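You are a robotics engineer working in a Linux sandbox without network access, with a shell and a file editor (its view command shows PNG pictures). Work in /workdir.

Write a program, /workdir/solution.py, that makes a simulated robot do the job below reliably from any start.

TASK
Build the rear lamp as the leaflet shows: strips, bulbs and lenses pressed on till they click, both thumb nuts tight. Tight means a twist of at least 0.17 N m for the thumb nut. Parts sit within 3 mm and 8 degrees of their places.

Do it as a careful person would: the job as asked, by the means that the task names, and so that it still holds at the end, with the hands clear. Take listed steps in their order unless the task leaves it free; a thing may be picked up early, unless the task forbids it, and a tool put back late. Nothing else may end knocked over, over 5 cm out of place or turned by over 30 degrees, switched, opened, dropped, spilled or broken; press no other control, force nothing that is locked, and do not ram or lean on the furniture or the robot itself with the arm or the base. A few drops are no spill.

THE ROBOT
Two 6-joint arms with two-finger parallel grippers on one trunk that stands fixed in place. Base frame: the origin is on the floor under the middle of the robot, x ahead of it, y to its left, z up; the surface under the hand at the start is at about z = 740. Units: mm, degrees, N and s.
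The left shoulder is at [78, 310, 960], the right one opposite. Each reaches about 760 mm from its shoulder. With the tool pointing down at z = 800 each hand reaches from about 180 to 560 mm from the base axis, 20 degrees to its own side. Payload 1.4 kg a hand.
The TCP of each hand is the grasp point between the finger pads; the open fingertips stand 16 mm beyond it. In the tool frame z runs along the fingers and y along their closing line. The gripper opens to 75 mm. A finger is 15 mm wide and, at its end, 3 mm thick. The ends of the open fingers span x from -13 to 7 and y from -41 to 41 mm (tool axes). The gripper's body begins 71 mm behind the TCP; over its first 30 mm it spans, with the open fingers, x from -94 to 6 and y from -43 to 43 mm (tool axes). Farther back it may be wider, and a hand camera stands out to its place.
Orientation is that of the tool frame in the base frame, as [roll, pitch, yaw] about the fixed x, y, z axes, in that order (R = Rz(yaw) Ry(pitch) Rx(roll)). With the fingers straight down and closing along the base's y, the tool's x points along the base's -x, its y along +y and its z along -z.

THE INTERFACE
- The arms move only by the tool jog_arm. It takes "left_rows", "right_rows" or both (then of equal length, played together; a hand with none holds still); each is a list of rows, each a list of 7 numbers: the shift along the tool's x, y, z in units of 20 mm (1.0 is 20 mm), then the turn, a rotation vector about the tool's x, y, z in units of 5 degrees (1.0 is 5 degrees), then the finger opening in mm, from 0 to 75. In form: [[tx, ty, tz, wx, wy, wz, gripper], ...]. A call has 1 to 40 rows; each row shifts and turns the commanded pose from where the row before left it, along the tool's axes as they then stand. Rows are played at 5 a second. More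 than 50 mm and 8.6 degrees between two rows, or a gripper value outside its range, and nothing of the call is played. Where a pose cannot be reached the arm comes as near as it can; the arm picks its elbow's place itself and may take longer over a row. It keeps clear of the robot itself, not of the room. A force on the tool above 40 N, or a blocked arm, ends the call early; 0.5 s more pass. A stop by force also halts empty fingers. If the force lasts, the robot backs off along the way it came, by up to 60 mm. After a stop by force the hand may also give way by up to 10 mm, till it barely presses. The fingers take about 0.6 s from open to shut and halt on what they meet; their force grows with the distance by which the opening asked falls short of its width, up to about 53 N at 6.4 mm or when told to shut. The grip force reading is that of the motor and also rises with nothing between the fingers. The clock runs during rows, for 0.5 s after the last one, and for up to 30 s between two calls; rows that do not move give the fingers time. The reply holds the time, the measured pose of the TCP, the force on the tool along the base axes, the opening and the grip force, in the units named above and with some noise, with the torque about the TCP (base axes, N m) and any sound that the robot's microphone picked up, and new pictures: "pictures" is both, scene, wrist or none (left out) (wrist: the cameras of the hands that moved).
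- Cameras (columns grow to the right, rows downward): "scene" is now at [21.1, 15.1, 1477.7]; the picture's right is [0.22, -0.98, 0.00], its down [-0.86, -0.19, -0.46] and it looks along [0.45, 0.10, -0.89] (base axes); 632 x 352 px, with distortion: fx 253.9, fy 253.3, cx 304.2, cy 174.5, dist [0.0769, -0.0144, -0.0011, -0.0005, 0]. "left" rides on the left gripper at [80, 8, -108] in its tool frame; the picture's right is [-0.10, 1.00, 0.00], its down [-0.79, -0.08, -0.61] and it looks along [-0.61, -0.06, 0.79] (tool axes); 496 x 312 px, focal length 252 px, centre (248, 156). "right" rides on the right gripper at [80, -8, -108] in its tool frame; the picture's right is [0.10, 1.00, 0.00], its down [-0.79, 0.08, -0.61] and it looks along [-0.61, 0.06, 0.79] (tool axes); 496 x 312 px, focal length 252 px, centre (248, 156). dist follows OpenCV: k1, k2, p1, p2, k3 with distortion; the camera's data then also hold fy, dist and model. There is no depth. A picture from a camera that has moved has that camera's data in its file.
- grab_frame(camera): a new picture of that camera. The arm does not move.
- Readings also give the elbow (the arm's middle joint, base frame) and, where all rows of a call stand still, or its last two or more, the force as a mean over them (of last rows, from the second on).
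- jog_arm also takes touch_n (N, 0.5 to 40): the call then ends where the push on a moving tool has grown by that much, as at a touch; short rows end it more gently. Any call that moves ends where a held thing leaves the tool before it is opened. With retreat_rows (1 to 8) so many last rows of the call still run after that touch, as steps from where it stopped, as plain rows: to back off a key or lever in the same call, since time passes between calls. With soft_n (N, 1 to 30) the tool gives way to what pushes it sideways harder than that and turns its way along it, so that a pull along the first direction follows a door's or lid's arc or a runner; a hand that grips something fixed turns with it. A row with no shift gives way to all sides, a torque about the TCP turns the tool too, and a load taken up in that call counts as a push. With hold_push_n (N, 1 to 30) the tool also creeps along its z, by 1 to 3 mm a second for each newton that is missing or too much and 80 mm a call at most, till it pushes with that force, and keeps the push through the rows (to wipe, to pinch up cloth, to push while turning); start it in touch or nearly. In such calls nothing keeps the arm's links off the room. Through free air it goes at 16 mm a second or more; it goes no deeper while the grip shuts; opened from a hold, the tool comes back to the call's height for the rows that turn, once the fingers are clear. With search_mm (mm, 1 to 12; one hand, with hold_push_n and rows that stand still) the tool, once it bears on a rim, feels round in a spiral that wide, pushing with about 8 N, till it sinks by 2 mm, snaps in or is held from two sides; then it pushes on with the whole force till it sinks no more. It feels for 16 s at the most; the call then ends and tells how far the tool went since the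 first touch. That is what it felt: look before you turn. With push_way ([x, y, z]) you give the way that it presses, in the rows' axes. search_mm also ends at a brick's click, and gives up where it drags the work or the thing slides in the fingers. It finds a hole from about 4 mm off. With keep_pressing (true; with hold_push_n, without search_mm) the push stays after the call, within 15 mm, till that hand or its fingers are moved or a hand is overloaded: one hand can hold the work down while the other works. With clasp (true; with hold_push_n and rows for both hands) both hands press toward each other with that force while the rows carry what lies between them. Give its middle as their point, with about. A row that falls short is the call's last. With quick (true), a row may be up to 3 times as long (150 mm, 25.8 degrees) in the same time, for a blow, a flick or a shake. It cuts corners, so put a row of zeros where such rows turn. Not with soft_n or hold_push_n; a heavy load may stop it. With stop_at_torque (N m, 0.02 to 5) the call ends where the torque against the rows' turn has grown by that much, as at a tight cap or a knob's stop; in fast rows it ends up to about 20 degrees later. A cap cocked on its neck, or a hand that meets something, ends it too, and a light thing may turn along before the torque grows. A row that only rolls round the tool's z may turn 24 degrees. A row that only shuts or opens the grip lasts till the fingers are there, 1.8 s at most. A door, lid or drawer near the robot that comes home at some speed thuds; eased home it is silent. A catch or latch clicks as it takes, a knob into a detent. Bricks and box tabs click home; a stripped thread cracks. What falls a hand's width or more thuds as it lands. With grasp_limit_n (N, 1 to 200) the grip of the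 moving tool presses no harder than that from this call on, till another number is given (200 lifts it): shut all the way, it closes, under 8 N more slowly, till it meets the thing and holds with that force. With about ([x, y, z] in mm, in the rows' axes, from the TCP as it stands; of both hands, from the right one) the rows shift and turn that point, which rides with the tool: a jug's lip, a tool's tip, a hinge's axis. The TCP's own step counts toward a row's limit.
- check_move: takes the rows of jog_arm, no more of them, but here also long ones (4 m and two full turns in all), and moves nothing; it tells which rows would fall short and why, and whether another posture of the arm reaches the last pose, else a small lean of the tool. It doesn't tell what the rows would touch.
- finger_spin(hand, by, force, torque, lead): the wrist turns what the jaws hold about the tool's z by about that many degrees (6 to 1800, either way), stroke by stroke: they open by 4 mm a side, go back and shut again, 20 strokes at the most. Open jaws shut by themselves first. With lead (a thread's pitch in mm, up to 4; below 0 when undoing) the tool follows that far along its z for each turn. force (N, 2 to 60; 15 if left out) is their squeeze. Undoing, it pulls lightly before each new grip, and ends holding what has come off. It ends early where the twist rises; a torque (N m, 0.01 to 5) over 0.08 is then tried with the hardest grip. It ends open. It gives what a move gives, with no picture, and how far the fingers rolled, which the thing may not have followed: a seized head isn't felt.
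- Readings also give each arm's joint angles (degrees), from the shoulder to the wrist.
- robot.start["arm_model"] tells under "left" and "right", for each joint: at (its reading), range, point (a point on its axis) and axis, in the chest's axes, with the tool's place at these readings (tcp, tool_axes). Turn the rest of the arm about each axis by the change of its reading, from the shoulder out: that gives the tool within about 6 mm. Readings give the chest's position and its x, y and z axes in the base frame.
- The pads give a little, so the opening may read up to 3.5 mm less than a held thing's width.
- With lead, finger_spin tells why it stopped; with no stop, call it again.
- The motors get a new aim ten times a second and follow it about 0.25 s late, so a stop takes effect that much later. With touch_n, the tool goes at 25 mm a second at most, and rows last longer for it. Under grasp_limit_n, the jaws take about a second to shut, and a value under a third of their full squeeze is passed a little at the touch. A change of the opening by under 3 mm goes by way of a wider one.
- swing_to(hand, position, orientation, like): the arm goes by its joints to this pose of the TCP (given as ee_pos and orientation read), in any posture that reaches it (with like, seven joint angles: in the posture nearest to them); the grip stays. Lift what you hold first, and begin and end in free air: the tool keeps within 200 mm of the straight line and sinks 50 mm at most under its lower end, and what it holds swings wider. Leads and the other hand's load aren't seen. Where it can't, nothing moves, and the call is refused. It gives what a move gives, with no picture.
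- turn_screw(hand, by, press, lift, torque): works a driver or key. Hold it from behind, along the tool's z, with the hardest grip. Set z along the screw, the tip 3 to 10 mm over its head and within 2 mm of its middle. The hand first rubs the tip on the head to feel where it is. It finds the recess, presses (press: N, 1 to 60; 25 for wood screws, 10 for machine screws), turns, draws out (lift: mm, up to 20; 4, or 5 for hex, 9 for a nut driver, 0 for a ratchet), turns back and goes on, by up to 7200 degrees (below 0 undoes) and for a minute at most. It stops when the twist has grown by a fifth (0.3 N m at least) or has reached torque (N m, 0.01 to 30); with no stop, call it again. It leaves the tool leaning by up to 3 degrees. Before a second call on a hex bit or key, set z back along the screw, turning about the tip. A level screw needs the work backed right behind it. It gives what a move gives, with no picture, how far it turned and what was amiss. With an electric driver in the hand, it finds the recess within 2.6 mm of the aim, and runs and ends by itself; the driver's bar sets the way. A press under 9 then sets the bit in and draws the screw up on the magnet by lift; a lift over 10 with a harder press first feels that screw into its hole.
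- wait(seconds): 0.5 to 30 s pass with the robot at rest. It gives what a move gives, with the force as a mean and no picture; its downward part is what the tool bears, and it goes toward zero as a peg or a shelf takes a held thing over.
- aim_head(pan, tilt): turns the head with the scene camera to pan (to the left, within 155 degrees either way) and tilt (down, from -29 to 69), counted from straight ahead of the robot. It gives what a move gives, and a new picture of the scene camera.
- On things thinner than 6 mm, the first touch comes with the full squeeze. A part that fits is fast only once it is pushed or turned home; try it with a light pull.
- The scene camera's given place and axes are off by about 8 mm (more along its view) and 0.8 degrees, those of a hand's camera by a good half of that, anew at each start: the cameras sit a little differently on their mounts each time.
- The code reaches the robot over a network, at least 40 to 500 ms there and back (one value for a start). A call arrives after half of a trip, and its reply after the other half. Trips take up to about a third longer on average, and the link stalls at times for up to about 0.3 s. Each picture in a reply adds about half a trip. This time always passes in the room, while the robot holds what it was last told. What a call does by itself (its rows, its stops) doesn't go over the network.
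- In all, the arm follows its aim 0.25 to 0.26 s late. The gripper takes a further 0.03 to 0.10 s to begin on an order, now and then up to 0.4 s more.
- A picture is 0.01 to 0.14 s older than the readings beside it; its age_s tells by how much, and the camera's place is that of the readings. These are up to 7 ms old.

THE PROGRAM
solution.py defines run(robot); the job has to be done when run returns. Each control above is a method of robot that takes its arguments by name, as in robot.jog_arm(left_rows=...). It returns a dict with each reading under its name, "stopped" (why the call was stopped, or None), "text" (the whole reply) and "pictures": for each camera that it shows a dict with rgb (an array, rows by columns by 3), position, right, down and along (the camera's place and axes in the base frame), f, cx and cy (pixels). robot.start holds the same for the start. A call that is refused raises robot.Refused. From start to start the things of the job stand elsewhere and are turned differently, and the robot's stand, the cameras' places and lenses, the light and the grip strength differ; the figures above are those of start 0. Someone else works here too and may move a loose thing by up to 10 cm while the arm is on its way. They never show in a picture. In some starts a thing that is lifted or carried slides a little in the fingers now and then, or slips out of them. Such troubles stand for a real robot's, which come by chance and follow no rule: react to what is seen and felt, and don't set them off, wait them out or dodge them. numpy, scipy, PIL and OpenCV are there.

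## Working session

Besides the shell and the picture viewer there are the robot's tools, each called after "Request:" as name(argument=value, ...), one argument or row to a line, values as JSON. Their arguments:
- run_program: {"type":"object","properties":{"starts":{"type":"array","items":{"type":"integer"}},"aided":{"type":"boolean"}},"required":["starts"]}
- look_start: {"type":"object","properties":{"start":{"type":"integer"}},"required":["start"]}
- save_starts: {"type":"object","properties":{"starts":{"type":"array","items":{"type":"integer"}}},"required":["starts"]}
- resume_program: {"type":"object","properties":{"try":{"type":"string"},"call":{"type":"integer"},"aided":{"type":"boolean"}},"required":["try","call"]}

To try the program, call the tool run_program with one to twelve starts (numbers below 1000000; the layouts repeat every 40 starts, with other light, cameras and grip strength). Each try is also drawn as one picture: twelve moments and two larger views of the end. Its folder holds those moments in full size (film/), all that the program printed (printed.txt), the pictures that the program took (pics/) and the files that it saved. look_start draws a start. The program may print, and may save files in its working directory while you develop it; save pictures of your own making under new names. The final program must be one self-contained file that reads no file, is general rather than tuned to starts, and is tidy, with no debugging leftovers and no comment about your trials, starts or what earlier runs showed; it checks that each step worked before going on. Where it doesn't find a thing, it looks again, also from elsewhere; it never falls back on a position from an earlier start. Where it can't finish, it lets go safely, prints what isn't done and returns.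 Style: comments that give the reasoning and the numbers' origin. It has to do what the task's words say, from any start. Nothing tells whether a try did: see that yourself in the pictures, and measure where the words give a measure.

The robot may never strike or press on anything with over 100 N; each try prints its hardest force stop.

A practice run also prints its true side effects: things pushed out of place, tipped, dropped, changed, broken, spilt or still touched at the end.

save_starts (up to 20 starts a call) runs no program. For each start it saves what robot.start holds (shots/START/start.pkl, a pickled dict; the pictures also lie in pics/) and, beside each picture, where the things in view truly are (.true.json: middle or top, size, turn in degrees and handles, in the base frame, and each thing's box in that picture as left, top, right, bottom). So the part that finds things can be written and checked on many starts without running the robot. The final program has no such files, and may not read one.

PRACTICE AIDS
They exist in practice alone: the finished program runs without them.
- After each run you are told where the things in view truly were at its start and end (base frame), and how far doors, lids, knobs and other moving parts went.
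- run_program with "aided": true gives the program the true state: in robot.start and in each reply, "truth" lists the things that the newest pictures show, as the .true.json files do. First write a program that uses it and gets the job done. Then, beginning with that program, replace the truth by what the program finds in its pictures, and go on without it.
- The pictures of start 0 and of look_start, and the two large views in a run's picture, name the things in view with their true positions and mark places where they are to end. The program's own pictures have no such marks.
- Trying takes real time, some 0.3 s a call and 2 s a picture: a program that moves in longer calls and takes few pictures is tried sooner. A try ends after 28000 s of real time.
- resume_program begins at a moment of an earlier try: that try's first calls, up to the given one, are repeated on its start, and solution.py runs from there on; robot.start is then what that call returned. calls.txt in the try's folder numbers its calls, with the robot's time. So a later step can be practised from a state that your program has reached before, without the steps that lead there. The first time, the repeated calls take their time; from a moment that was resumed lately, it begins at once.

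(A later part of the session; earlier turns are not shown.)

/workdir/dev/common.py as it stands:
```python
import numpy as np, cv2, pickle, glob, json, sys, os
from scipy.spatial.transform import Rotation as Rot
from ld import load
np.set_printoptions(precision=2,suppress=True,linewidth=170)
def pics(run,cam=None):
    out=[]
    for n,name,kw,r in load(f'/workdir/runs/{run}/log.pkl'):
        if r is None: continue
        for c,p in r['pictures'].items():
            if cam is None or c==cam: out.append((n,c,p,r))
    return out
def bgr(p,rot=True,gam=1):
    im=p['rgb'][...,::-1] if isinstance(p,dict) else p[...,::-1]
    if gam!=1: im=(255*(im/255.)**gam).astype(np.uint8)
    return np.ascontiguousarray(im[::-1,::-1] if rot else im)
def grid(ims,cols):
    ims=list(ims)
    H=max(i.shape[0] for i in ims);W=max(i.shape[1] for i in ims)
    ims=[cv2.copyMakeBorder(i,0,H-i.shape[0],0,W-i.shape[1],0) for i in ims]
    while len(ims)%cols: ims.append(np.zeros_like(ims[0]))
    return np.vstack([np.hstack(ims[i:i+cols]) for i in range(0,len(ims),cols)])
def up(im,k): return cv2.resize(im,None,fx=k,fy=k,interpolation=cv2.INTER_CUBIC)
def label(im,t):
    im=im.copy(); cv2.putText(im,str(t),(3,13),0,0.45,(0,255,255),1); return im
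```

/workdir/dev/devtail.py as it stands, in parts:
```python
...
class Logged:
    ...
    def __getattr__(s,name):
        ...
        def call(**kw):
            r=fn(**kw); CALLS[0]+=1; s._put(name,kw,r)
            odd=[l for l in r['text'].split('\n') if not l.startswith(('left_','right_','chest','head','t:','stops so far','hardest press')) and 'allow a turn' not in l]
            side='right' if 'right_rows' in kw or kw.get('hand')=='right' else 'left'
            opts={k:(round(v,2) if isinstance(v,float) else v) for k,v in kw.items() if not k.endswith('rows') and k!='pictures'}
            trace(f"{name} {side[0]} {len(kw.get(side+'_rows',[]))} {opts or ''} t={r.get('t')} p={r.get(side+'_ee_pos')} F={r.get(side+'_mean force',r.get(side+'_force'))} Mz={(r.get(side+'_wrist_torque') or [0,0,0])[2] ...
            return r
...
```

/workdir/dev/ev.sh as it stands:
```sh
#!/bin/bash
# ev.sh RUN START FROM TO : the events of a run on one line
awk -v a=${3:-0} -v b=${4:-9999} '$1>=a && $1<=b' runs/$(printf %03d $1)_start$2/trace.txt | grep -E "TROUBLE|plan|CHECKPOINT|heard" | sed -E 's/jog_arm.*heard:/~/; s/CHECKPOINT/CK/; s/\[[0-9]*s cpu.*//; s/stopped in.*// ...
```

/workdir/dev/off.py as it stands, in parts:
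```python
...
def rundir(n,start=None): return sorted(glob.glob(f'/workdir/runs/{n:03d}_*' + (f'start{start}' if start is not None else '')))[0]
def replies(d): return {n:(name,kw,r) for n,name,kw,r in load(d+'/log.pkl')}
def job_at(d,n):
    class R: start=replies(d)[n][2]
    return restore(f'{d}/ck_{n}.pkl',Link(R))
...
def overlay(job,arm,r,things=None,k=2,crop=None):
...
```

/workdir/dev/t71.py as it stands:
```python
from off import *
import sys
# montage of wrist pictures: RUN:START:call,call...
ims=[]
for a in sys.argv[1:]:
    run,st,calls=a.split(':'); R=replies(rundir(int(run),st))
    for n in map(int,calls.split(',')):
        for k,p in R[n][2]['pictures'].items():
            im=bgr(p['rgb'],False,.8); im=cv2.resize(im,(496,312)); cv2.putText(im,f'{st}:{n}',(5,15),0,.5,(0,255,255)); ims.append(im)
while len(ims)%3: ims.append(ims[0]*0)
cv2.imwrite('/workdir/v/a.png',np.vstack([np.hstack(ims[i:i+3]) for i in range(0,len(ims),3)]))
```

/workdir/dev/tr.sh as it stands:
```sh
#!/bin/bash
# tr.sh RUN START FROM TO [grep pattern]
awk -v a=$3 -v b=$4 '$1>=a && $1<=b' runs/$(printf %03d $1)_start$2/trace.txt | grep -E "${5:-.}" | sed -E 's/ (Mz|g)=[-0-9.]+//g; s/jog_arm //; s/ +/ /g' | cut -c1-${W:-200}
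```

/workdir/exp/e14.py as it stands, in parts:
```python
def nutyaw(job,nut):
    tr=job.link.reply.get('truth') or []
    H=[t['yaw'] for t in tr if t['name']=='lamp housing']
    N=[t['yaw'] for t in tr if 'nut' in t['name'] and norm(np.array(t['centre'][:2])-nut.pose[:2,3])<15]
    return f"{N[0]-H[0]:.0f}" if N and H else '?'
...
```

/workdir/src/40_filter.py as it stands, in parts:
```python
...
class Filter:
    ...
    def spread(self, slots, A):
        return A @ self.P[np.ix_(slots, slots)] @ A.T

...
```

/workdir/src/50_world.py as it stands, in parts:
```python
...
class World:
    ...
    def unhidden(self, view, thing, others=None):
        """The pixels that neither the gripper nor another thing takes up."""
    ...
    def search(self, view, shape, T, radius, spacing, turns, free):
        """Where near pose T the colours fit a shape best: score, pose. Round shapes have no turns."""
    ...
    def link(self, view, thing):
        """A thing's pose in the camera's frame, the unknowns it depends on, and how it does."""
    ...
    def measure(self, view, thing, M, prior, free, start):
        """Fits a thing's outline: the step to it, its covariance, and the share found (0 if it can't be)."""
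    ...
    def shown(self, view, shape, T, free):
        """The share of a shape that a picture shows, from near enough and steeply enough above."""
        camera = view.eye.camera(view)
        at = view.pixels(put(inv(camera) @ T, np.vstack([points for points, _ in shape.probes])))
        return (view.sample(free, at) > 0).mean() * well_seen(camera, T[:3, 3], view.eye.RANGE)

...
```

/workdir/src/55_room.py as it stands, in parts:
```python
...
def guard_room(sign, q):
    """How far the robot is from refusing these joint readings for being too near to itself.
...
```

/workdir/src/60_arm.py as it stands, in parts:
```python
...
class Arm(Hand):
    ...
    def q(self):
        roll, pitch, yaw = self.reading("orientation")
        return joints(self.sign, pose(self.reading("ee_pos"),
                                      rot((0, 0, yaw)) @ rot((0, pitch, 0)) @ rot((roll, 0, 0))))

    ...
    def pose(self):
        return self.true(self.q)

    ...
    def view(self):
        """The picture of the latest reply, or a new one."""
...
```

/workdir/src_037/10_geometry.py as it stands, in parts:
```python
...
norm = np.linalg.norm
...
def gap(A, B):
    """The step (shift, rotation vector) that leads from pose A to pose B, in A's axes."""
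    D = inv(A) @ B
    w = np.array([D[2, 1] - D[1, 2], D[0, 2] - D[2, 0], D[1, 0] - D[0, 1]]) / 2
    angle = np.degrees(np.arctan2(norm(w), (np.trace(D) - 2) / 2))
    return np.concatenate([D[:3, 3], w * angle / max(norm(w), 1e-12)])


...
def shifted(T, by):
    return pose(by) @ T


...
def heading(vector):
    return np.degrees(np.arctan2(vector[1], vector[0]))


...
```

View /workdir/v/a.png

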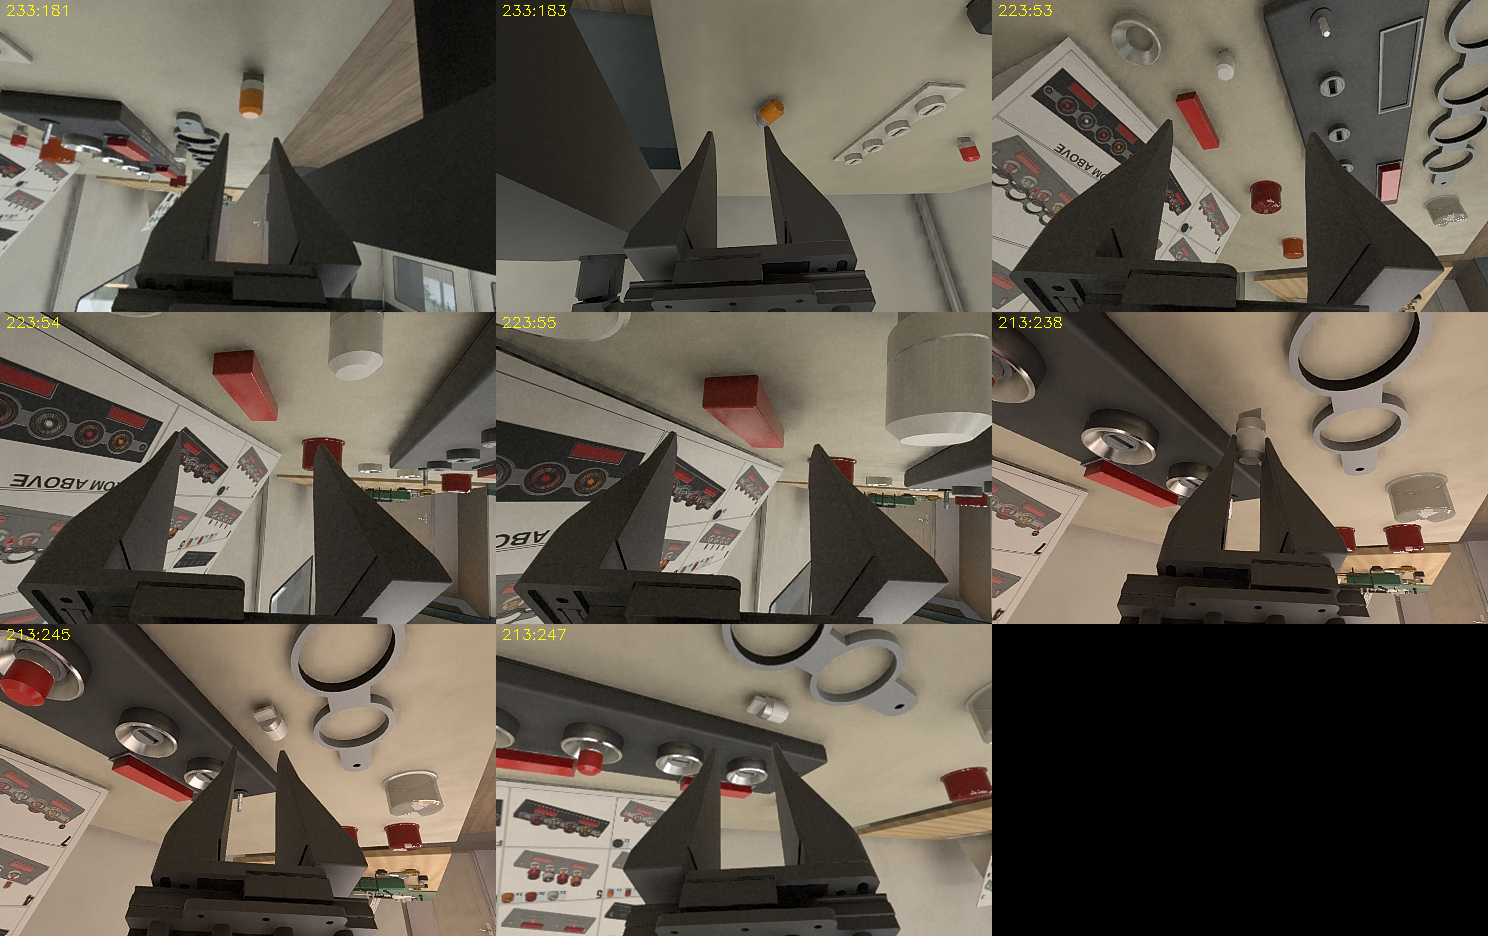

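```bash
cd /workdir; echo 233; W=120 dev/tr.sh 43 233 183 193 'jog| [lr] [0-9]+ |orange|white bulb|survey' | grep -v recognise| head -24; echo 203; W=700 dev/ev.sh 43 203;  echo 217; W=900 dev/ev.sh 43 217; echo 227; W=230 dev/tr.sh 43 227 345 371 'plan|TROUBLE|stopped|reach' | head -8; echo; for d in runs/037* runs/043*; do echo -n "${d##*start}: "; grep -E "plan .*bulb" $d/trace.txt | awk '{printf "%s-%s-%s%d ", substr($3,1,1), substr($5,1,1), substr($6,1,3), $7}' | cut -c1-150; done
```

```text
233
 183 l 22 t=372.2 p=[230.3, 42.4, 820.7] F=[0.4, -0.1, 2.0] o=30.8
 183 forget orange bulb [242.27 2.1 ] 1.0 0.0
 183 TROUBLE the orange bulb isn't where it was
 184 l 3 t=373.5 p=[230.3, 42.4, 820.7] F=[-0.16, 0.29, 0.79] o=30.8
 185 l 5 t=375.1 p=[223.5, 67.7, 864.5] F=[-0.2, -0.8, -1.4] o=30.8
 186 l 11 t=378.2 p=[221.5, 135.1, 930.0] F=[-0.2, 1.5, -1.4] o=15.0
 186 surveyed 51.0 [220.59 121.65 930. ]
 187 l 6 t=380.4 p=[219.6, 132.8, 930.7] F=[-1.7, 1.8, -0.6] o=15.0
 187 surveyed 21.8 [220.59 121.65 930. ]
 188 l 8 t=383.0 p=[218.8, 129.0, 928.6] F=[0.8, -1.3, 0.8] o=15.0
 188 surveyed 12.0 [220.59 121.65 930. ]
 189 l 8 t=385.6 p=[222.3, 126.7, 929.9] F=[-1.6, 0.9, 0.3] o=15.0
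 189 obs l white bulb n30 sh0.87 d0.5 [-0. 0.1 -0. 0. 0. -0.1]
 189 surveyed 5.78 [220.59 121.65 930. ]
 190 l 12 t=389.3 p=[90.6, 517.8, 979.1] F=[0.4, -2.5, -1.0] o=15.0
 191 r 10 t=392.0 p=[226.6, -129.8, 930.2] F=[-2.1, -2.4, -0.5] o=14.7
 191 surveyed 54.0 [ 229.71 -130.29 930. ]
 192 r 8 t=394.7 p=[289.6, -66.9, 931.6] F=[-1.1, -1.6, -1.2] o=14.7
 192 obs r white bulb n30 sh0.57 d0.9 [11.9 7.6 0. 0. 0. 0. ]
 192 discover white bulb [286.23 -53.24 740.01] []
 192 surveyed 23.0 [293.35 -66.65 930. ]
 193 r 13 t=398.4 p=[354.3, -4.1, 869.2] F=[-0.8, -2.1, -0.2] o=14.7
 193 forget white bulb [286.11 -53.2 ] 1.0 0.58
 193 surveyed 14.12 [356.98 -3.02 870. ]
203
 32 CK begun ; 32 plan strip right relay 0 [ 557 -172]; 47 plan strip left direct 47 [289 -73]; 59 CK strip over ; 73 CK strip over ; 77 ~ snap; 81 ~ pop; 81 CK strip on ; 82 TROUBLE the left arm was stopped on its way; 94 plan strip left direct 0 [298 456]; 102 CK strip over ; 147 CK strip over ; 185 plan strip left direct 0 [422 223]; 193 CK strip over ; 230 TROUBLE the strip doesn't go in; 240 TROUBLE no place found to set the strip down; 242 TROUBLE no place found to set the strip down; 242 TROUBLE no place found to set the strip down; 242 TROUBLE no place found to set the strip down; 242 TROUBLE no place found to set the strip down;
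217
 40 CK begun ; 40 plan strip left direct 0 [345 559]; 49 CK strip over ; 54 ~ snap; 58 CK strip on ; 58 plan strip right drag 0 [ 197 -141] [286 -49]; 61 TROUBLE the strip doesn't show clearly; 63 plan strip left drag 0 [ 196 -141] [199 -39]; 66 TROUBLE the strip isn't where it was; 70 plan strip right drag 0 [ 197 -142] [286 -50]; 72 TROUBLE the strip isn't where it was; 75 plan strip right drag 0 [ 196 -142] [285 -50]; 77 TROUBLE the strip isn't where it was; 80 plan strip right drag 0 [ 196 -142] [285 -50]; 82 TROUBLE the strip isn't where it was; 85 plan strip right drag 0 [ 196 -142] [285 -50]; 86 TROUBLE the strip isn't where it was;
227
 351 plan bezel left direct 0.0 [198.24 157.37 740.51]
 352 l 13 t=708.2 p=[221.6, 170.6, 827.8] F=[-1.9, 0.8, -0.4] o=74.7 stopped in row 13 (left hand): the arm was blocked (arm near the robot's body); the commanded pose is now the measured one
 352 TROUBLE the left arm was stopped on its way
 354 plan bezel left direct 0.0 [198.24 157.37 740.51]
 355 l 3 t=727.5 p=[209.8, 176.1, 827.3] F=[-2.0, 0.1, -0.3] o=74.7 left hand out of reach, approached as far as the arm can: row 2 (row 2: the arm would meet the robot's body; short by 7.0 mm and 1.0 degrees)
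 355 TROUBLE the left arm was stopped on its way
 357 plan bezel left direct 0.0 [198.24 157.37 740.51]
 358 l 3 t=745.5 p=[210.6, 177.6, 829.7] F=[1.1, -0.8, 1.1] o=74.7 left hand out of reach, approached as far as the arm can: row 2 (row 2: the arm would meet the robot's body; short by 10.0 mm and 0.0 degrees)

123: o-r-dir40 o-l-dir30 r-l-dir30 w-l-dir30 r-l-dir30 
124: o-l-dir40 r-l-dir30 w-l-dir30 r-l-dir30 
127: o-l-dir30 r-l-dir30 w-r-dir47 w-l-dir30 w-l-dir30 w-l-dir30 w-l-dir30 w-l-dir30 
145: o-l-dir30 r-l-dir30 w-l-dir30 r-l-dir30 
147: o-l-dir30 r-l-dir30 w-l-dir30 
148: o-l-dir30 o-l-dir30 r-l-dir30 w-l-dir30 r-l-dir30 
156: o-l-dir30 r-r-rel30 r-l-dir30 w-l-dir30 r-l-dir30 r-r-dir30 
172: o-l-dir30 r-l-dir30 w-l-dir30 r-r-dir30 r-l-dir30 
181: 46: o-l-dir30 r-l-dir30 w-r-rel47 w-l-dir30 r-l-dir47 
201: o-l-dir30 r-l-dir30 w-r-dir47 w-l-dir30 r-l-dir30 
202: o-l-dir30 r-l-dir30 w-l-dir30 r-l-dir30 
203: 207: o-l-dir30 r-l-dir30 w-r-dir47 r-l-dir30 
213: o-l-dir30 r-r-dir40 w-r-dir30 w-l-dir30 w-l-dir30 w-l-dir30 w-r-dir30 w-l-dir30 w-l-dir30 
217: 221: o-l-dir47 r-l-dir30 w-l-dir30 r-r-dir30 r-r-dir30 
222: o-r-rel30 o-l-dir30 r-l-dir30 w-r-dir30 w-l-dir30 r-r-dir30 
223: o-l-dir30 r-l-dir20 w-r-dir30 w-r-dir30 w-l-dir30 w-r-dir30 w-r-dir30 w-l-dir30 
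227: o-l-dir30 r-l-dir30 w-l-dir30 r-r-rel0 r-r-dir30 
229: o-r-dir47 o-l-dir30 r-l-dir30 w-r-dra56 w-r-dir30 w-l-dir30 r-l-dir30 
233: o-r-rel40 o-l-dir30 o-l-dir30 o-l-dir30 o-l-dir30 o-l-dir30 o-l-dir30 
```

```bash
cd /workdir; echo 203; W=210 dev/tr.sh 43 203 47 104 'stopped|reach|pressed|housing|heard|try|plan|COMP' | sed -E 's/t=[0-9.]+ //' | cut -c1-190 | head -50; echo 217; W=150 dev/tr.sh 43 217 58 72 'strip|plan| [lr] [0-9]+ ' | head -40; cd dev; python t71.py 43:233:186,192 43:203:59,81,102 43:217:60,61,66,72
```

```text
203
 47 obs r housing n0 sh0.00 d0.0 [0. 0. 0. 0. 0. 0.]
 47 plan strip left direct 47.0 [289.4 -73.92 740.01]
 49 obs l housing n0 sh0.00 d0.0 [0. 0. 0. 0. 0. 0.]
 50 obs l housing n0 sh0.00 d0.0 [0. 0. 0. 0. 0. 0.]
 51 obs l housing n0 sh0.00 d0.0 [0. 0. 0. 0. 0. 0.]
 56 obs l housing n176 sh0.07 d2.0 [-0.4 2.2 0.9 0.4 0.1 0. ]
 56 obs l housing n174 sh0.20 d2.4 [ -5.1 -14.5 6.4 -1.9 1.7 -0.1]
 57 obs l housing n117 sh0.10 d1.5 [-1.2 0.4 1. 0.1 0.2 0.1]
 57 obs l housing n89 sh0.98 d2.7 [ 2.6 10.5 -12.4 3.8 -0.9 0. ]
 58 obs l housing n183 sh0.11 d4.2 [ 1.7 9.7 -2. 1.7 -0.3 0.2]
 58 obs l housing n173 sh0.65 d2.8 [ -3.2 -17.4 8.9 -2.6 1.1 0.4]
 59 obs l housing n167 sh0.22 d1.6 [ 0.4 3.2 -1.8 0.7 -0.1 0.2]
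 59 obs l housing n116 sh0.63 d3.2 [-2.3 8.9 8.3 -2. 0.3 0.1]
 59 try 0.0 0.0 0.0
 69 pressed True False -2.56
 72 obs l housing n195 sh0.31 d3.6 [0.2 9.9 3.4 1.8 0.2 0.1]
 72 obs l housing n201 sh0.85 d4.1 [ -2.1 -20.8 4.6 -0.1 0.5 -0.3]
 73 obs l housing n175 sh0.16 d1.5 [-0.2 -3.5 -1.1 -0.7 0.1 -0.1]
 73 obs l housing n172 sh0.14 d4.1 [ -1.5 -16. -0.5 -7.4 0.9 0.5]
 73 try 0.0 0.0 0.0
 77 l 13 p=[581.0, 108.8, 785.4] F=[-1.81, 0.06, -0.14] o=22.8 heard: snap
 77 pressed True True 1.21
 81 l 4 p=[570.2, 144.5, 816.1] F=[5.8, -0.3, -1.4] o=31.6 heard: pop
 81 obs l housing n168 sh0.62 d2.7 [ 0.6 -7.1 -3.7 -1.2 0.5 0.3]
 82 l 12 p=[589.1, 126.6, 830.4] F=[-6.5, 2.0, -0.1] o=0.7 stopped in row 12 (left hand): the force on the tool passed its limit at 56 N (the readings are from after the stop); the commanded
 82 TROUBLE the left arm was stopped on its way
 83 obs l housing n116 sh0.03 d0.6 [ 0.9 -0.7 0.5 -0.1 -0.2 -0. ]
 83 obs l housing n111 sh0.86 d3.4 [-15.4 -17.5 15.6 -4.5 2.6 -0.6]
 86 obs l housing n56 sh0.90 d4.7 [ 2. 5.2 -4.5 1.5 -0.1 0.9]
 89 obs l housing n80 sh0.94 d2.8 [-0. -1.5 2.1 -0.4 0.1 -0. ]
 92 obs l housing n90 sh0.92 d2.6 [ 0.9 -0.1 0.6 -0.1 -0. 0.1]
 94 plan strip left direct 0.0 [298. 456.68 740.22]
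 95 obs l housing n9 sh0.67 d0.8 [-2.9 1.1 1.9 -0.1 0.2 -0.2]
 96 obs l housing n0 sh0.00 d0.0 [0. 0. 0. 0. 0. 0.]
 101 obs l housing n129 sh0.03 d1.9 [-0.8 3.7 0.6 0.4 0.1 0.2]
 101 obs l housing n162 sh0.89 d3.5 [ -4.1 22.9 -13.8 4.2 0.3 -1. ]
 102 obs l housing n128 sh0.05 d0.9 [-0.1 2.4 -0.5 0.4 0. -0. ]
 102 obs l housing n149 sh0.83 d3.4 [ -1.8 -15.7 12.7 -1.9 -0.2 -0.6]
 102 try 0.0 0.0 0.0
217
 58 l 3 t=185.4 p=[335.7, 338.2, 833.1] F=[-0.6, 0.3, -1.0] o=32.0
 58 obs l strip n73 sh0.89 d1.0 [-0.3 0. 0.1 -0. 0.1 -0.2]
 58 CHECKPOINT strip on [242s cpu 20 rss 129]
 58 plan strip right drag 0.0 [ 197.31 -141.19 739.98] [286.03 -49.3 739.98]
 59 l 9 t=193.8 p=[87.3, 501.9, 978.3] F=[0.5, -2.3, -1.3] o=32.0
 60 r 13 t=197.4 p=[203.3, -105.7, 824.2] F=[-1.7, -1.6, 0.7] o=74.9
 60 obs r strip n79 sh0.30 d1.4 [-0.2 -0.3 0.1 0. -0.1 -0.2]
 61 r 4 t=198.8 p=[203.1, -105.3, 820.5] F=[0.0, -0.6, 1.4] o=74.9 right hand out of reach, approached as far as the arm can: row 1 (row 1: the arm wo
 61 obs r strip n81 sh0.26 d0.5 [-0.1 -0.2 0.1 0. -0. -0.1]
 61 TROUBLE the strip doesn't show clearly
 62 r 3 t=200.7 p=[203.1, -105.4, 820.4] F=[-0.18, -0.3, 0.88] o=74.9
 63 r 5 t=202.6 p=[202.3, -107.9, 869.3] F=[-1.1, -0.6, -0.8] o=74.9
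 63 plan strip left drag 0.0 [ 196.91 -141.09 739.98] [199.37 -39.07 739.99]
 64 r 11 t=211.5 p=[307.6, -303.7, 1203.7] F=[1.3, 1.2, 0.2] o=74.9
 65 l 27 t=217.9 p=[204.6, -113.5, 821.8] F=[-1.8, 2.4, -0.2] o=74.5
 65 obs l strip n0 sh0.00 d0.0 [0. 0. 0. 0. 0. 0.]
 66 l 4 t=219.9 p=[211.4, -114.5, 777.8] F=[-0.7, -0.8, -0.2] o=74.5
 66 forget strip [ 196.95 -141.06] 1.0 0.0
 66 TROUBLE the strip isn't where it was
 67 l 3 t=221.7 p=[211.4, -114.4, 777.7] F=[-0.01, -0.16, 0.22] o=74.5
 68 l 6 t=223.8 p=[210.9, -113.7, 826.0] F=[0.3, 0.0, -0.3] o=74.5
 69 l 26 t=230.4 p=[84.7, 501.5, 980.5] F=[1.3, 1.4, 1.3] o=74.5
 70 r 11 t=233.5 p=[298.7, -311.9, 932.3] F=[-0.3, 0.0, 1.4] o=15.1
 70 recognise strip None [ 197.68 -144.41] 1.0 0.78
 70 obs r strip n96 sh0.76 d0.3 [ 0.2 0.1 -0. -0. -0. -0. ]
 70 discover strip [ 197.36 -142.72 740. ] []
 70 plan strip right drag 0.0 [ 197.36 -142.72 740. ] [286.17 -50.72 740. ]
 71 r 7 t=242.0 p=[200.8, -109.2, 825.0] F=[0.4, -0.4, 1.1] o=74.9
 71 obs r strip n91 sh0.31 d1.3 [-0.5 0.1 -0.2 0. 0.1 0.2]
 72 r 4 t=243.5 p=[200.7, -109.5, 823.4] F=[0.1, 0.0, 1.0] o=74.9 right hand out of reach, approached as far as the arm can: row 1 (row 1: the arm wou
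 72 forget strip [ 197.38 -142.24] 0.87 0.63
 72 TROUBLE the strip isn't where it was
```

View /workdir/v/a.png

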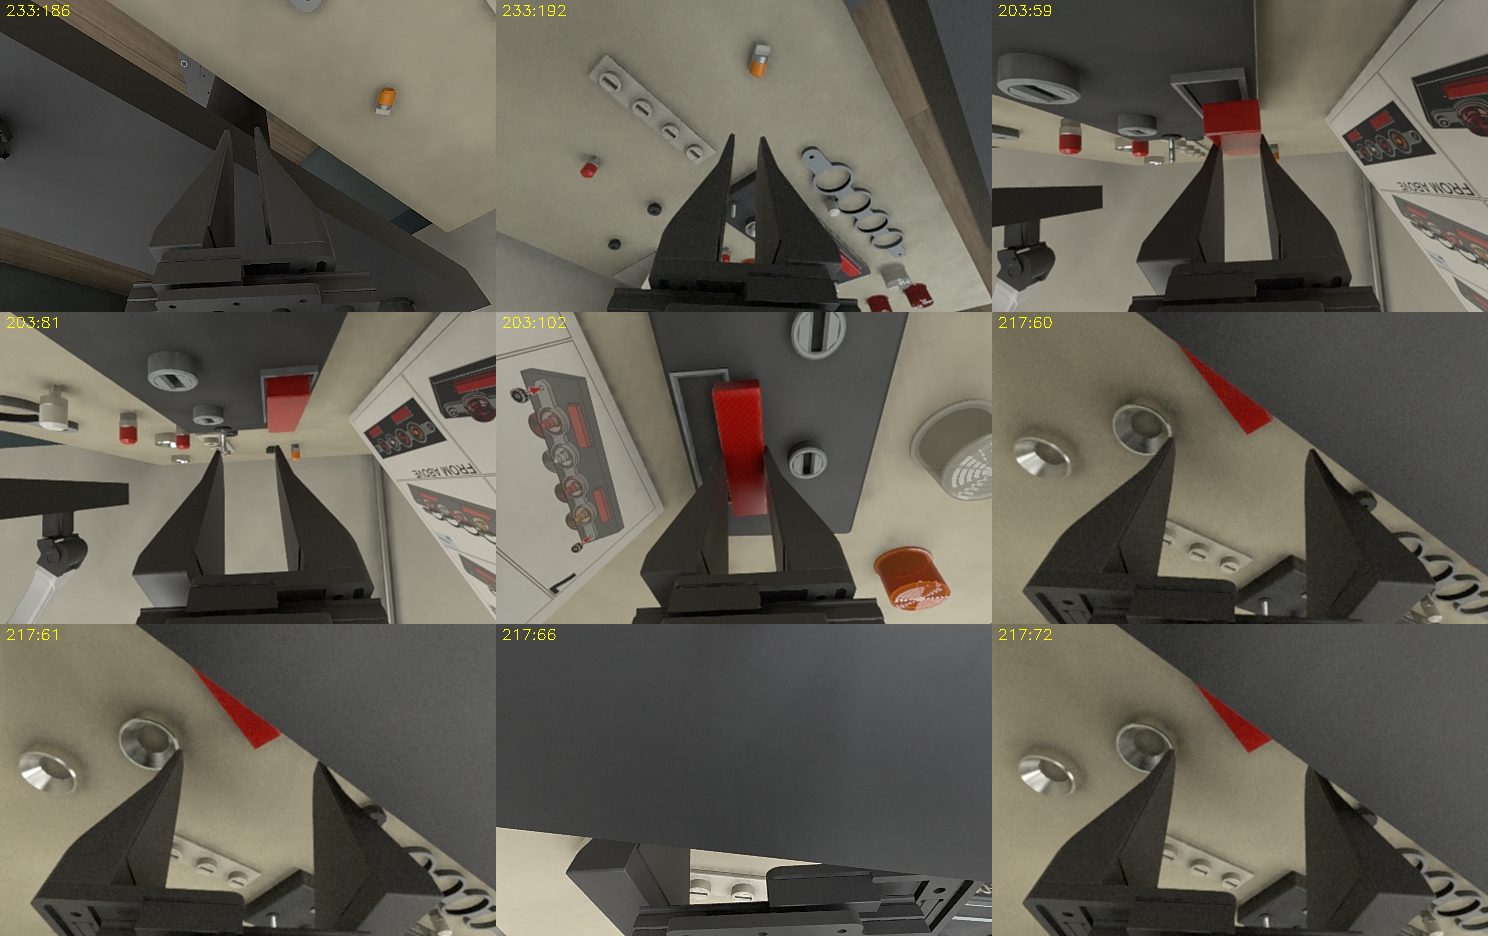

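```bash
cd /workdir/dev; export OMP_NUM_THREADS=1; cat > t78.py <<'E'
from off import *
for run,st,ck,calls in ((43,203,32,(56,57,58,59)),(37,123,35,(59,60))):
  d=rundir(run,st); R=replies(d)
  for n in calls:
    job=job_at(d,ck); arm=job.arms[0]; w=job.world; h=w.housing; job.link.reply=R[n][2]; v=arm.view()
    free=w.unhidden(v,h,[t for t in w.things if t.on is not h])
    out=[]
    for dx in (0,10,21,30):
        T0=h.T; h.T=shifted(T0,(dx,0,0)); M,slots,A=w.link(v,h); x,_,share=w.measure(v,h,M,w.filter.spread(slots,A)+np.eye(6)*.01,free,None); out.append(f'{dx}:{share:.2f} {x[:3].round()}'); h.T=T0
    sc,T=w.search(v,h.shape,h.T,110,6,range(-30,31,5),free)
    print(st,n,h.T[:3,3].round(),*out,'shown',w.shown(v,h.shape,h.T,free).round(2),'search',sc.round(2),gap(h.T,T).round())
for st,calls in ((217,(60,61,65,66)),(227,(352,355,358))):
  d=rundir(43,st); R=replies(d); job=job_at(d,58 if st==217 else max(int(f.split('_')[-1][:-4]) for f in glob.glob(d+'/ck_*')))
  for n in calls:
    job.link.reply=R[n][2]; arm=job.arms['right_rows' in R[n][1]]
    print(st,n,arm.name,arm.q.round(),'guard',guard_room(arm.sign,arm.q).round(1),'yaw',heading(-arm.pose[:3,0]).round(),'err',arm.error[:6].round(1),[l[:200] for l in R[n][2]['text'].split('\n') if 'reach' in l or 'block' in l])
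E
python t78.py; ls t6*.py t5[0-9].py | xargs grep -l "guard\|check_move" ; ls ../exp/* | xargs grep -l check_move
```

```text
203 56 [529. 200. 740.] 0:0.07 [-3.  0.  2.] 10:0.13 [-2. -3.  2.] 21:0.10 [-2.  4.  0.] 30:0.07 [-2. -0.  3.] shown 0.37 search 0.37 [47. 80. -0. -0.  0. 13.]
203 57 [529. 200. 740.] 0:0.12 [-2.  1.  1.] 10:0.05 [-2. -2.  1.] 21:0.12 [ 1.  3. -1.] 30:0.11 [ 3. -5. -1.] shown 0.29 search 0.51 [24. 21. -0. -0.  0.  8.]
203 58 [529. 200. 740.] 0:0.13 [-2. -2.  2.] 10:0.58 [-2. -4.  2.] 21:0.15 [-3.  3.  2.] 30:0.11 [-2.  1.  2.] shown 0.4 search 0.76 [-12. -12.   0.   0.   0.   0.]
203 59 [529. 200. 740.] 0:0.18 [-2.  4.  2.] 10:0.17 [ 0.  3. -1.] 21:0.03 [ 2. -1. -2.] 30:0.11 [ 1.  2. -2.] shown 0.36 search 0.35 [-50.  -5.  -0.   0.  -0.  -9.]
123 59 [526. 198. 740.] 0:0.16 [ 2.  1. -1.] 10:0.11 [ 1.  4. -1.] 21:0.08 [ 1.  5. -1.] 30:0.10 [-2. -2.  2.] shown 0.32 search 0.25 [-12.  14.  -0.   0.   0.   0.]
123 60 [526. 198. 740.] 0:0.08 [-1.  3.  1.] 10:0.57 [-3. -1. -0.] 21:0.12 [-0. -2. -0.] 30:0.10 [-0.  4.  1.] shown 0.37 search 0.46 [-17.  -3.   0.   0.   0.   3.]
217 60 right [ 51.  10. 131.  35.  91.  15.] guard 2.8 yaw 33.0 err [-0.1  1.   0.9  2.5 -0.5  3.2] []
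217 61 right [ 51.  11. 131.  34.  91.  15.] guard 2.7 yaw 33.0 err [-0.1  1.   0.9  2.5 -0.5  3.2] ["right hand out of reach, approached as far as the arm can: row 1 (row 1: the arm would meet the robot's body; short by 11.0 mm and 0.0 degrees)"]
217 65 left [65. 48. 72. 63. 91. 80.] guard 15.5 yaw 16.0 err [-0.6  0.   0.9 -4.4 -1.   1. ] []
217 66 left [65. 53. 75. 56. 91. 80.] guard 18.0 yaw 17.0 err [-0.6  0.   0.9 -4.4 -1.   1. ] []
227 352 left [ 27.  -4. 145.  35.  90.  71.] guard 14.8 yaw 43.0 err [-0.4  0.3  0.4  2.8 -0.5 -1.2] ["stopped in row 13 (left hand): the arm was blocked (arm near the robot's body); the commanded pose is now the measured one"]
227 355 left [ 27.  -7. 149.  35.  90.  75.] guard 2.8 yaw 47.0 err [-0.4  0.3  0.4  2.8 -0.5 -1.2] ["left hand out of reach, approached as far as the arm can: row 2 (row 2: the arm would meet the robot's body; short by 7.0 mm and 1.0 degrees)"]
227 358 left [ 27.  -8. 148.  36.  90.  75.] guard 3.1 yaw 48.0 err [-0.4  0.3  0.4  2.8 -0.5 -1.2] ["left hand out of reach, approached as far as the arm can: row 2 (row 2: the arm would meet the robot's body; short by 10.0 mm and 0.0 degrees)"]
t63.py
../exp/e12.py
../exp/e15.py
```

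```bash
cd /workdir/dev; export OMP_NUM_THREADS=1; cat > t79.py <<'E'
from off import *
d=rundir(37,123); R=replies(d); last=None
for n in sorted(R):
    H=[t for t in R[n][2].get('truth') or [] if t['name']=='lamp housing']
    if H and (last is None or norm(np.subtract(H[0]['centre'],last))>1.5): last=H[0]['centre']; print(n,last,H[0]['yaw'],end='; ')
print()
ims=[]
for run,st,ck,calls in ((43,203,32,(56,58,59)),(37,123,35,(59,60,93))):
  d=rundir(run,st); R=replies(d)
  for n in calls:
    job=job_at(d,ck); arm=job.arms[0]; ims.append(cv2.resize(overlay(job,arm,R[n][2],[job.world.housing]),(620,390))); print(n,arm.q.round(),arm.error[:9].round(1))
cv2.imwrite('/workdir/v/a.png',np.vstack([np.hstack(ims[:3]),np.hstack(ims[3:])]))
E
python t79.py; cd ..; W=110 dev/tr.sh 43 203 0 32 'obs l housing|errors|mount| l [0-9]' | head -40
```

```text
0 [529.0, 199.0, 764.0] 91.0; 95 [531.0, 199.0, 764.0] 91.0; 96 [535.0, 199.0, 764.0] 92.0; 97 [540.0, 198.0, 764.0] 93.0; 414 [538.0, 201.0, 764.0] 93.0; 858 [543.0, 205.0, 772.0] 95.0; 859 [546.0, 203.0, 764.0] 96.0; 860 [542.0, 203.0, 764.0] 95.0; 862 [546.0, 203.0, 774.0] 96.0; 863 [548.0, 202.0, 764.0] 96.0; 910 [550.0, 203.0, 764.0] 96.0; 930 [547.0, 203.0, 765.0] 97.0; 934 [550.0, 204.0, 764.0] 96.0; 938 [546.0, 203.0, 764.0] 97.0; 946 [549.0, 204.0, 764.0] 96.0; 952 [548.0, 207.0, 764.0] 96.0; 1009 [550.0, 207.0, 764.0] 97.0; 1077 [551.0, 206.0, 766.0] 97.0; 1078 [554.0, 200.0, 773.0] 98.0; 1079 [541.0, 205.0, 764.0] 94.0; 1119 [543.0, 206.0, 764.0] 95.0; 1407 [545.0, 206.0, 764.0] 95.0; 1624 [547.0, 206.0, 764.0] 95.0; 1740 [545.0, 207.0, 764.0] 95.0; 1890 [547.0, 207.0, 764.0] 95.0; 2082 [549.0, 207.0, 764.0] 96.0; 2186 [551.0, 206.0, 764.0] 96.0; 
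56 [ 11.  73.  31.  70.  43. -75.] [ 0.3  0.1 -1.3 -3.6  1.2  2.1  0.4 -1.6 -2.4]
58 [ 10.  75.  30.  73.  43. -76.] [ 0.3  0.1 -1.3 -3.6  1.2  2.1  0.4 -1.6 -2.4]
59 [ 10.  82.  15.  74.  43. -76.] [ 0.3  0.1 -1.3 -3.6  1.2  2.1  0.4 -1.6 -2.4]
59 [ 11.  76.  25.  73.  43. -75.] [ 0.6  0.2 -0.6 -4.4  1.3  2.5 -3.5 -2.7 -1.7]
60 [ 10.  75.  30.  65.  43. -76.] [ 0.6  0.2 -0.6 -4.4  1.3  2.5 -3.5 -2.7 -1.7]
93 [ 11.  76.  26.  74.  46. -76.] [ 0.6  0.2 -0.6 -4.4  1.3  2.5 -3.5 -2.7 -1.7]
 1 l 11 t=2.8 p=[79.6, 519.7, 980.0] F=[0.2, 0.1, -0.3] o=75.1
 3 aim_head l 0 {'pan': 3.6, 'tilt': 62} t=6.2 p=[79.5, 519.6, 980.2] F=[-0.7, 0.1, -1.3] o=75.1
 4 aim_head l 0 {'pan': 20.14, 'tilt': 62} t=8.2 p=[79.5, 519.7, 980.2] F=[-0.4, -0.1, -1.6] o=75.1
 5 l 12 t=11.8 p=[341.3, 402.0, 1150.6] F=[-0.5, -0.3, -1.2] o=75.1
 6 l 2 t=12.9 p=[341.8, 402.1, 1149.9] F=[0.0, 0.2, -1.5] o=44.9
 7 l 2 t=14.1 p=[342.4, 402.4, 1151.2] F=[-1.0, 0.3, -1.8] o=15.0
 7 mount [ 86.74 8.53 -109.52] 0.9
 8 l 10 t=16.9 p=[451.7, 215.0, 920.3] F=[-2.4, 0.9, 0.0] o=15.0
 8 obs l housing n425 sh0.76 d1.5 [ 4.3 14.6 -6.5 4.9 -0.1 -1.9]
 9 l 7 t=19.1 p=[450.7, 217.8, 866.7] F=[1.4, -0.6, -1.0] o=15.0
 9 obs l housing n350 sh0.79 d0.9 [ 0.4 -0.1 -0.3 0.3 -0. 0.1]
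 10 l 13 t=22.6 p=[453.0, 218.6, 867.2] F=[0.3, 0.0, -0.2] o=15.0
 10 obs l housing n261 sh0.77 d1.6 [-3.1 -0. -0.1 0. 0.5 -0.3]
 11 l 9 t=25.3 p=[421.5, 315.5, 872.9] F=[1.9, -0.6, -0.9] o=15.0
 11 obs l housing n401 sh0.84 d0.8 [ 0.9 1.1 -0.9 0. -0.2 0.1]
 11 errors [ 0.57 0.09 -0.28 -4.86 1.32 2.53 -0.37 -1.77 -0.88]
 12 l 5 t=27.5 p=[385.9, 239.0, 931.6] F=[-2.7, 0.9, -1.2] o=15.0
 12 obs l housing n293 sh0.80 d1.0 [ 0.5 1.3 -0.3 0.1 -0.1 -0.1]
 13 l 8 t=30.4 p=[412.6, 522.8, 864.4] F=[-2.8, -0.8, -0.4] o=15.0
 13 obs l housing n0 sh0.00 d0.0 [0. 0. 0. 0. 0. 0.]
 14 l 22 t=36.1 p=[457.2, 426.5, 932.0] F=[-1.5, -0.5, 0.3] o=15.0
 14 obs l housing n8 sh0.88 d1.1 [-1.9 0.7 0.7 0.1 0.2 -0.1]
 15 l 7 t=38.7 p=[459.6, 426.3, 874.2] F=[-0.9, 0.1, 0.6] o=15.0
 15 obs l housing n59 sh0.48 d1.1 [-0.5 2.2 0. 0.1 0. -0.3]
 15 obs l housing n60 sh0.70 d2.3 [-0.5 0.5 -2.4 2. -0.3 -0.5]
 16 l 12 t=42.3 p=[340.0, 473.2, 928.1] F=[3.4, 1.1, 0.3] o=15.0
 16 obs l housing n264 sh0.87 d2.6 [-0.2 -4.1 4.7 -0.3 0.8 0.8]
 17 l 14 t=46.4 p=[442.1, 126.2, 868.5] F=[1.0, -0.9, 0.3] o=15.0
 17 obs l housing n139 sh0.91 d0.6 [-0.8 0. -0.3 0. -0. -0. ]
 18 l 6 t=48.8 p=[441.1, 123.6, 870.6] F=[-2.1, 1.7, -0.1] o=15.0
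 18 obs l housing n211 sh0.76 d1.7 [ 0.9 -0.9 0.3 -0.1 -0.1 0.1]
 19 l 22 t=54.4 p=[467.4, 563.6, 926.5] F=[-0.5, 0.0, 1.3] o=15.0
 19 obs l housing n0 sh0.00 d0.0 [0. 0. 0. 0. 0. 0.]
 20 l 4 t=56.3 p=[389.4, 655.0, 926.7] F=[-3.6, -2.2, -2.1] o=15.0
 20 obs l housing n0 sh0.00 d0.0 [0. 0. 0. 0. 0. 0.]
 21 l 10 t=59.4 p=[479.9, 328.1, 869.6] F=[-4.6, -0.7, -1.2] o=15.0
 21 obs l housing n210 sh0.76 d1.1 [-0.3 1.3 0.7 0.1 0.1 -0.1]
 22 l 14 t=63.4 p=[101.7, 496.5, 983.6] F=[-0.3, 0.6, -0.8] o=15.0
 25 mount [ 77.81 -6.82 -110.71] 0.94
 29 errors [-0.09 0.78 0.3 -3.3 -0.07 2.8 -0.67 -2.09 -0.82]
```

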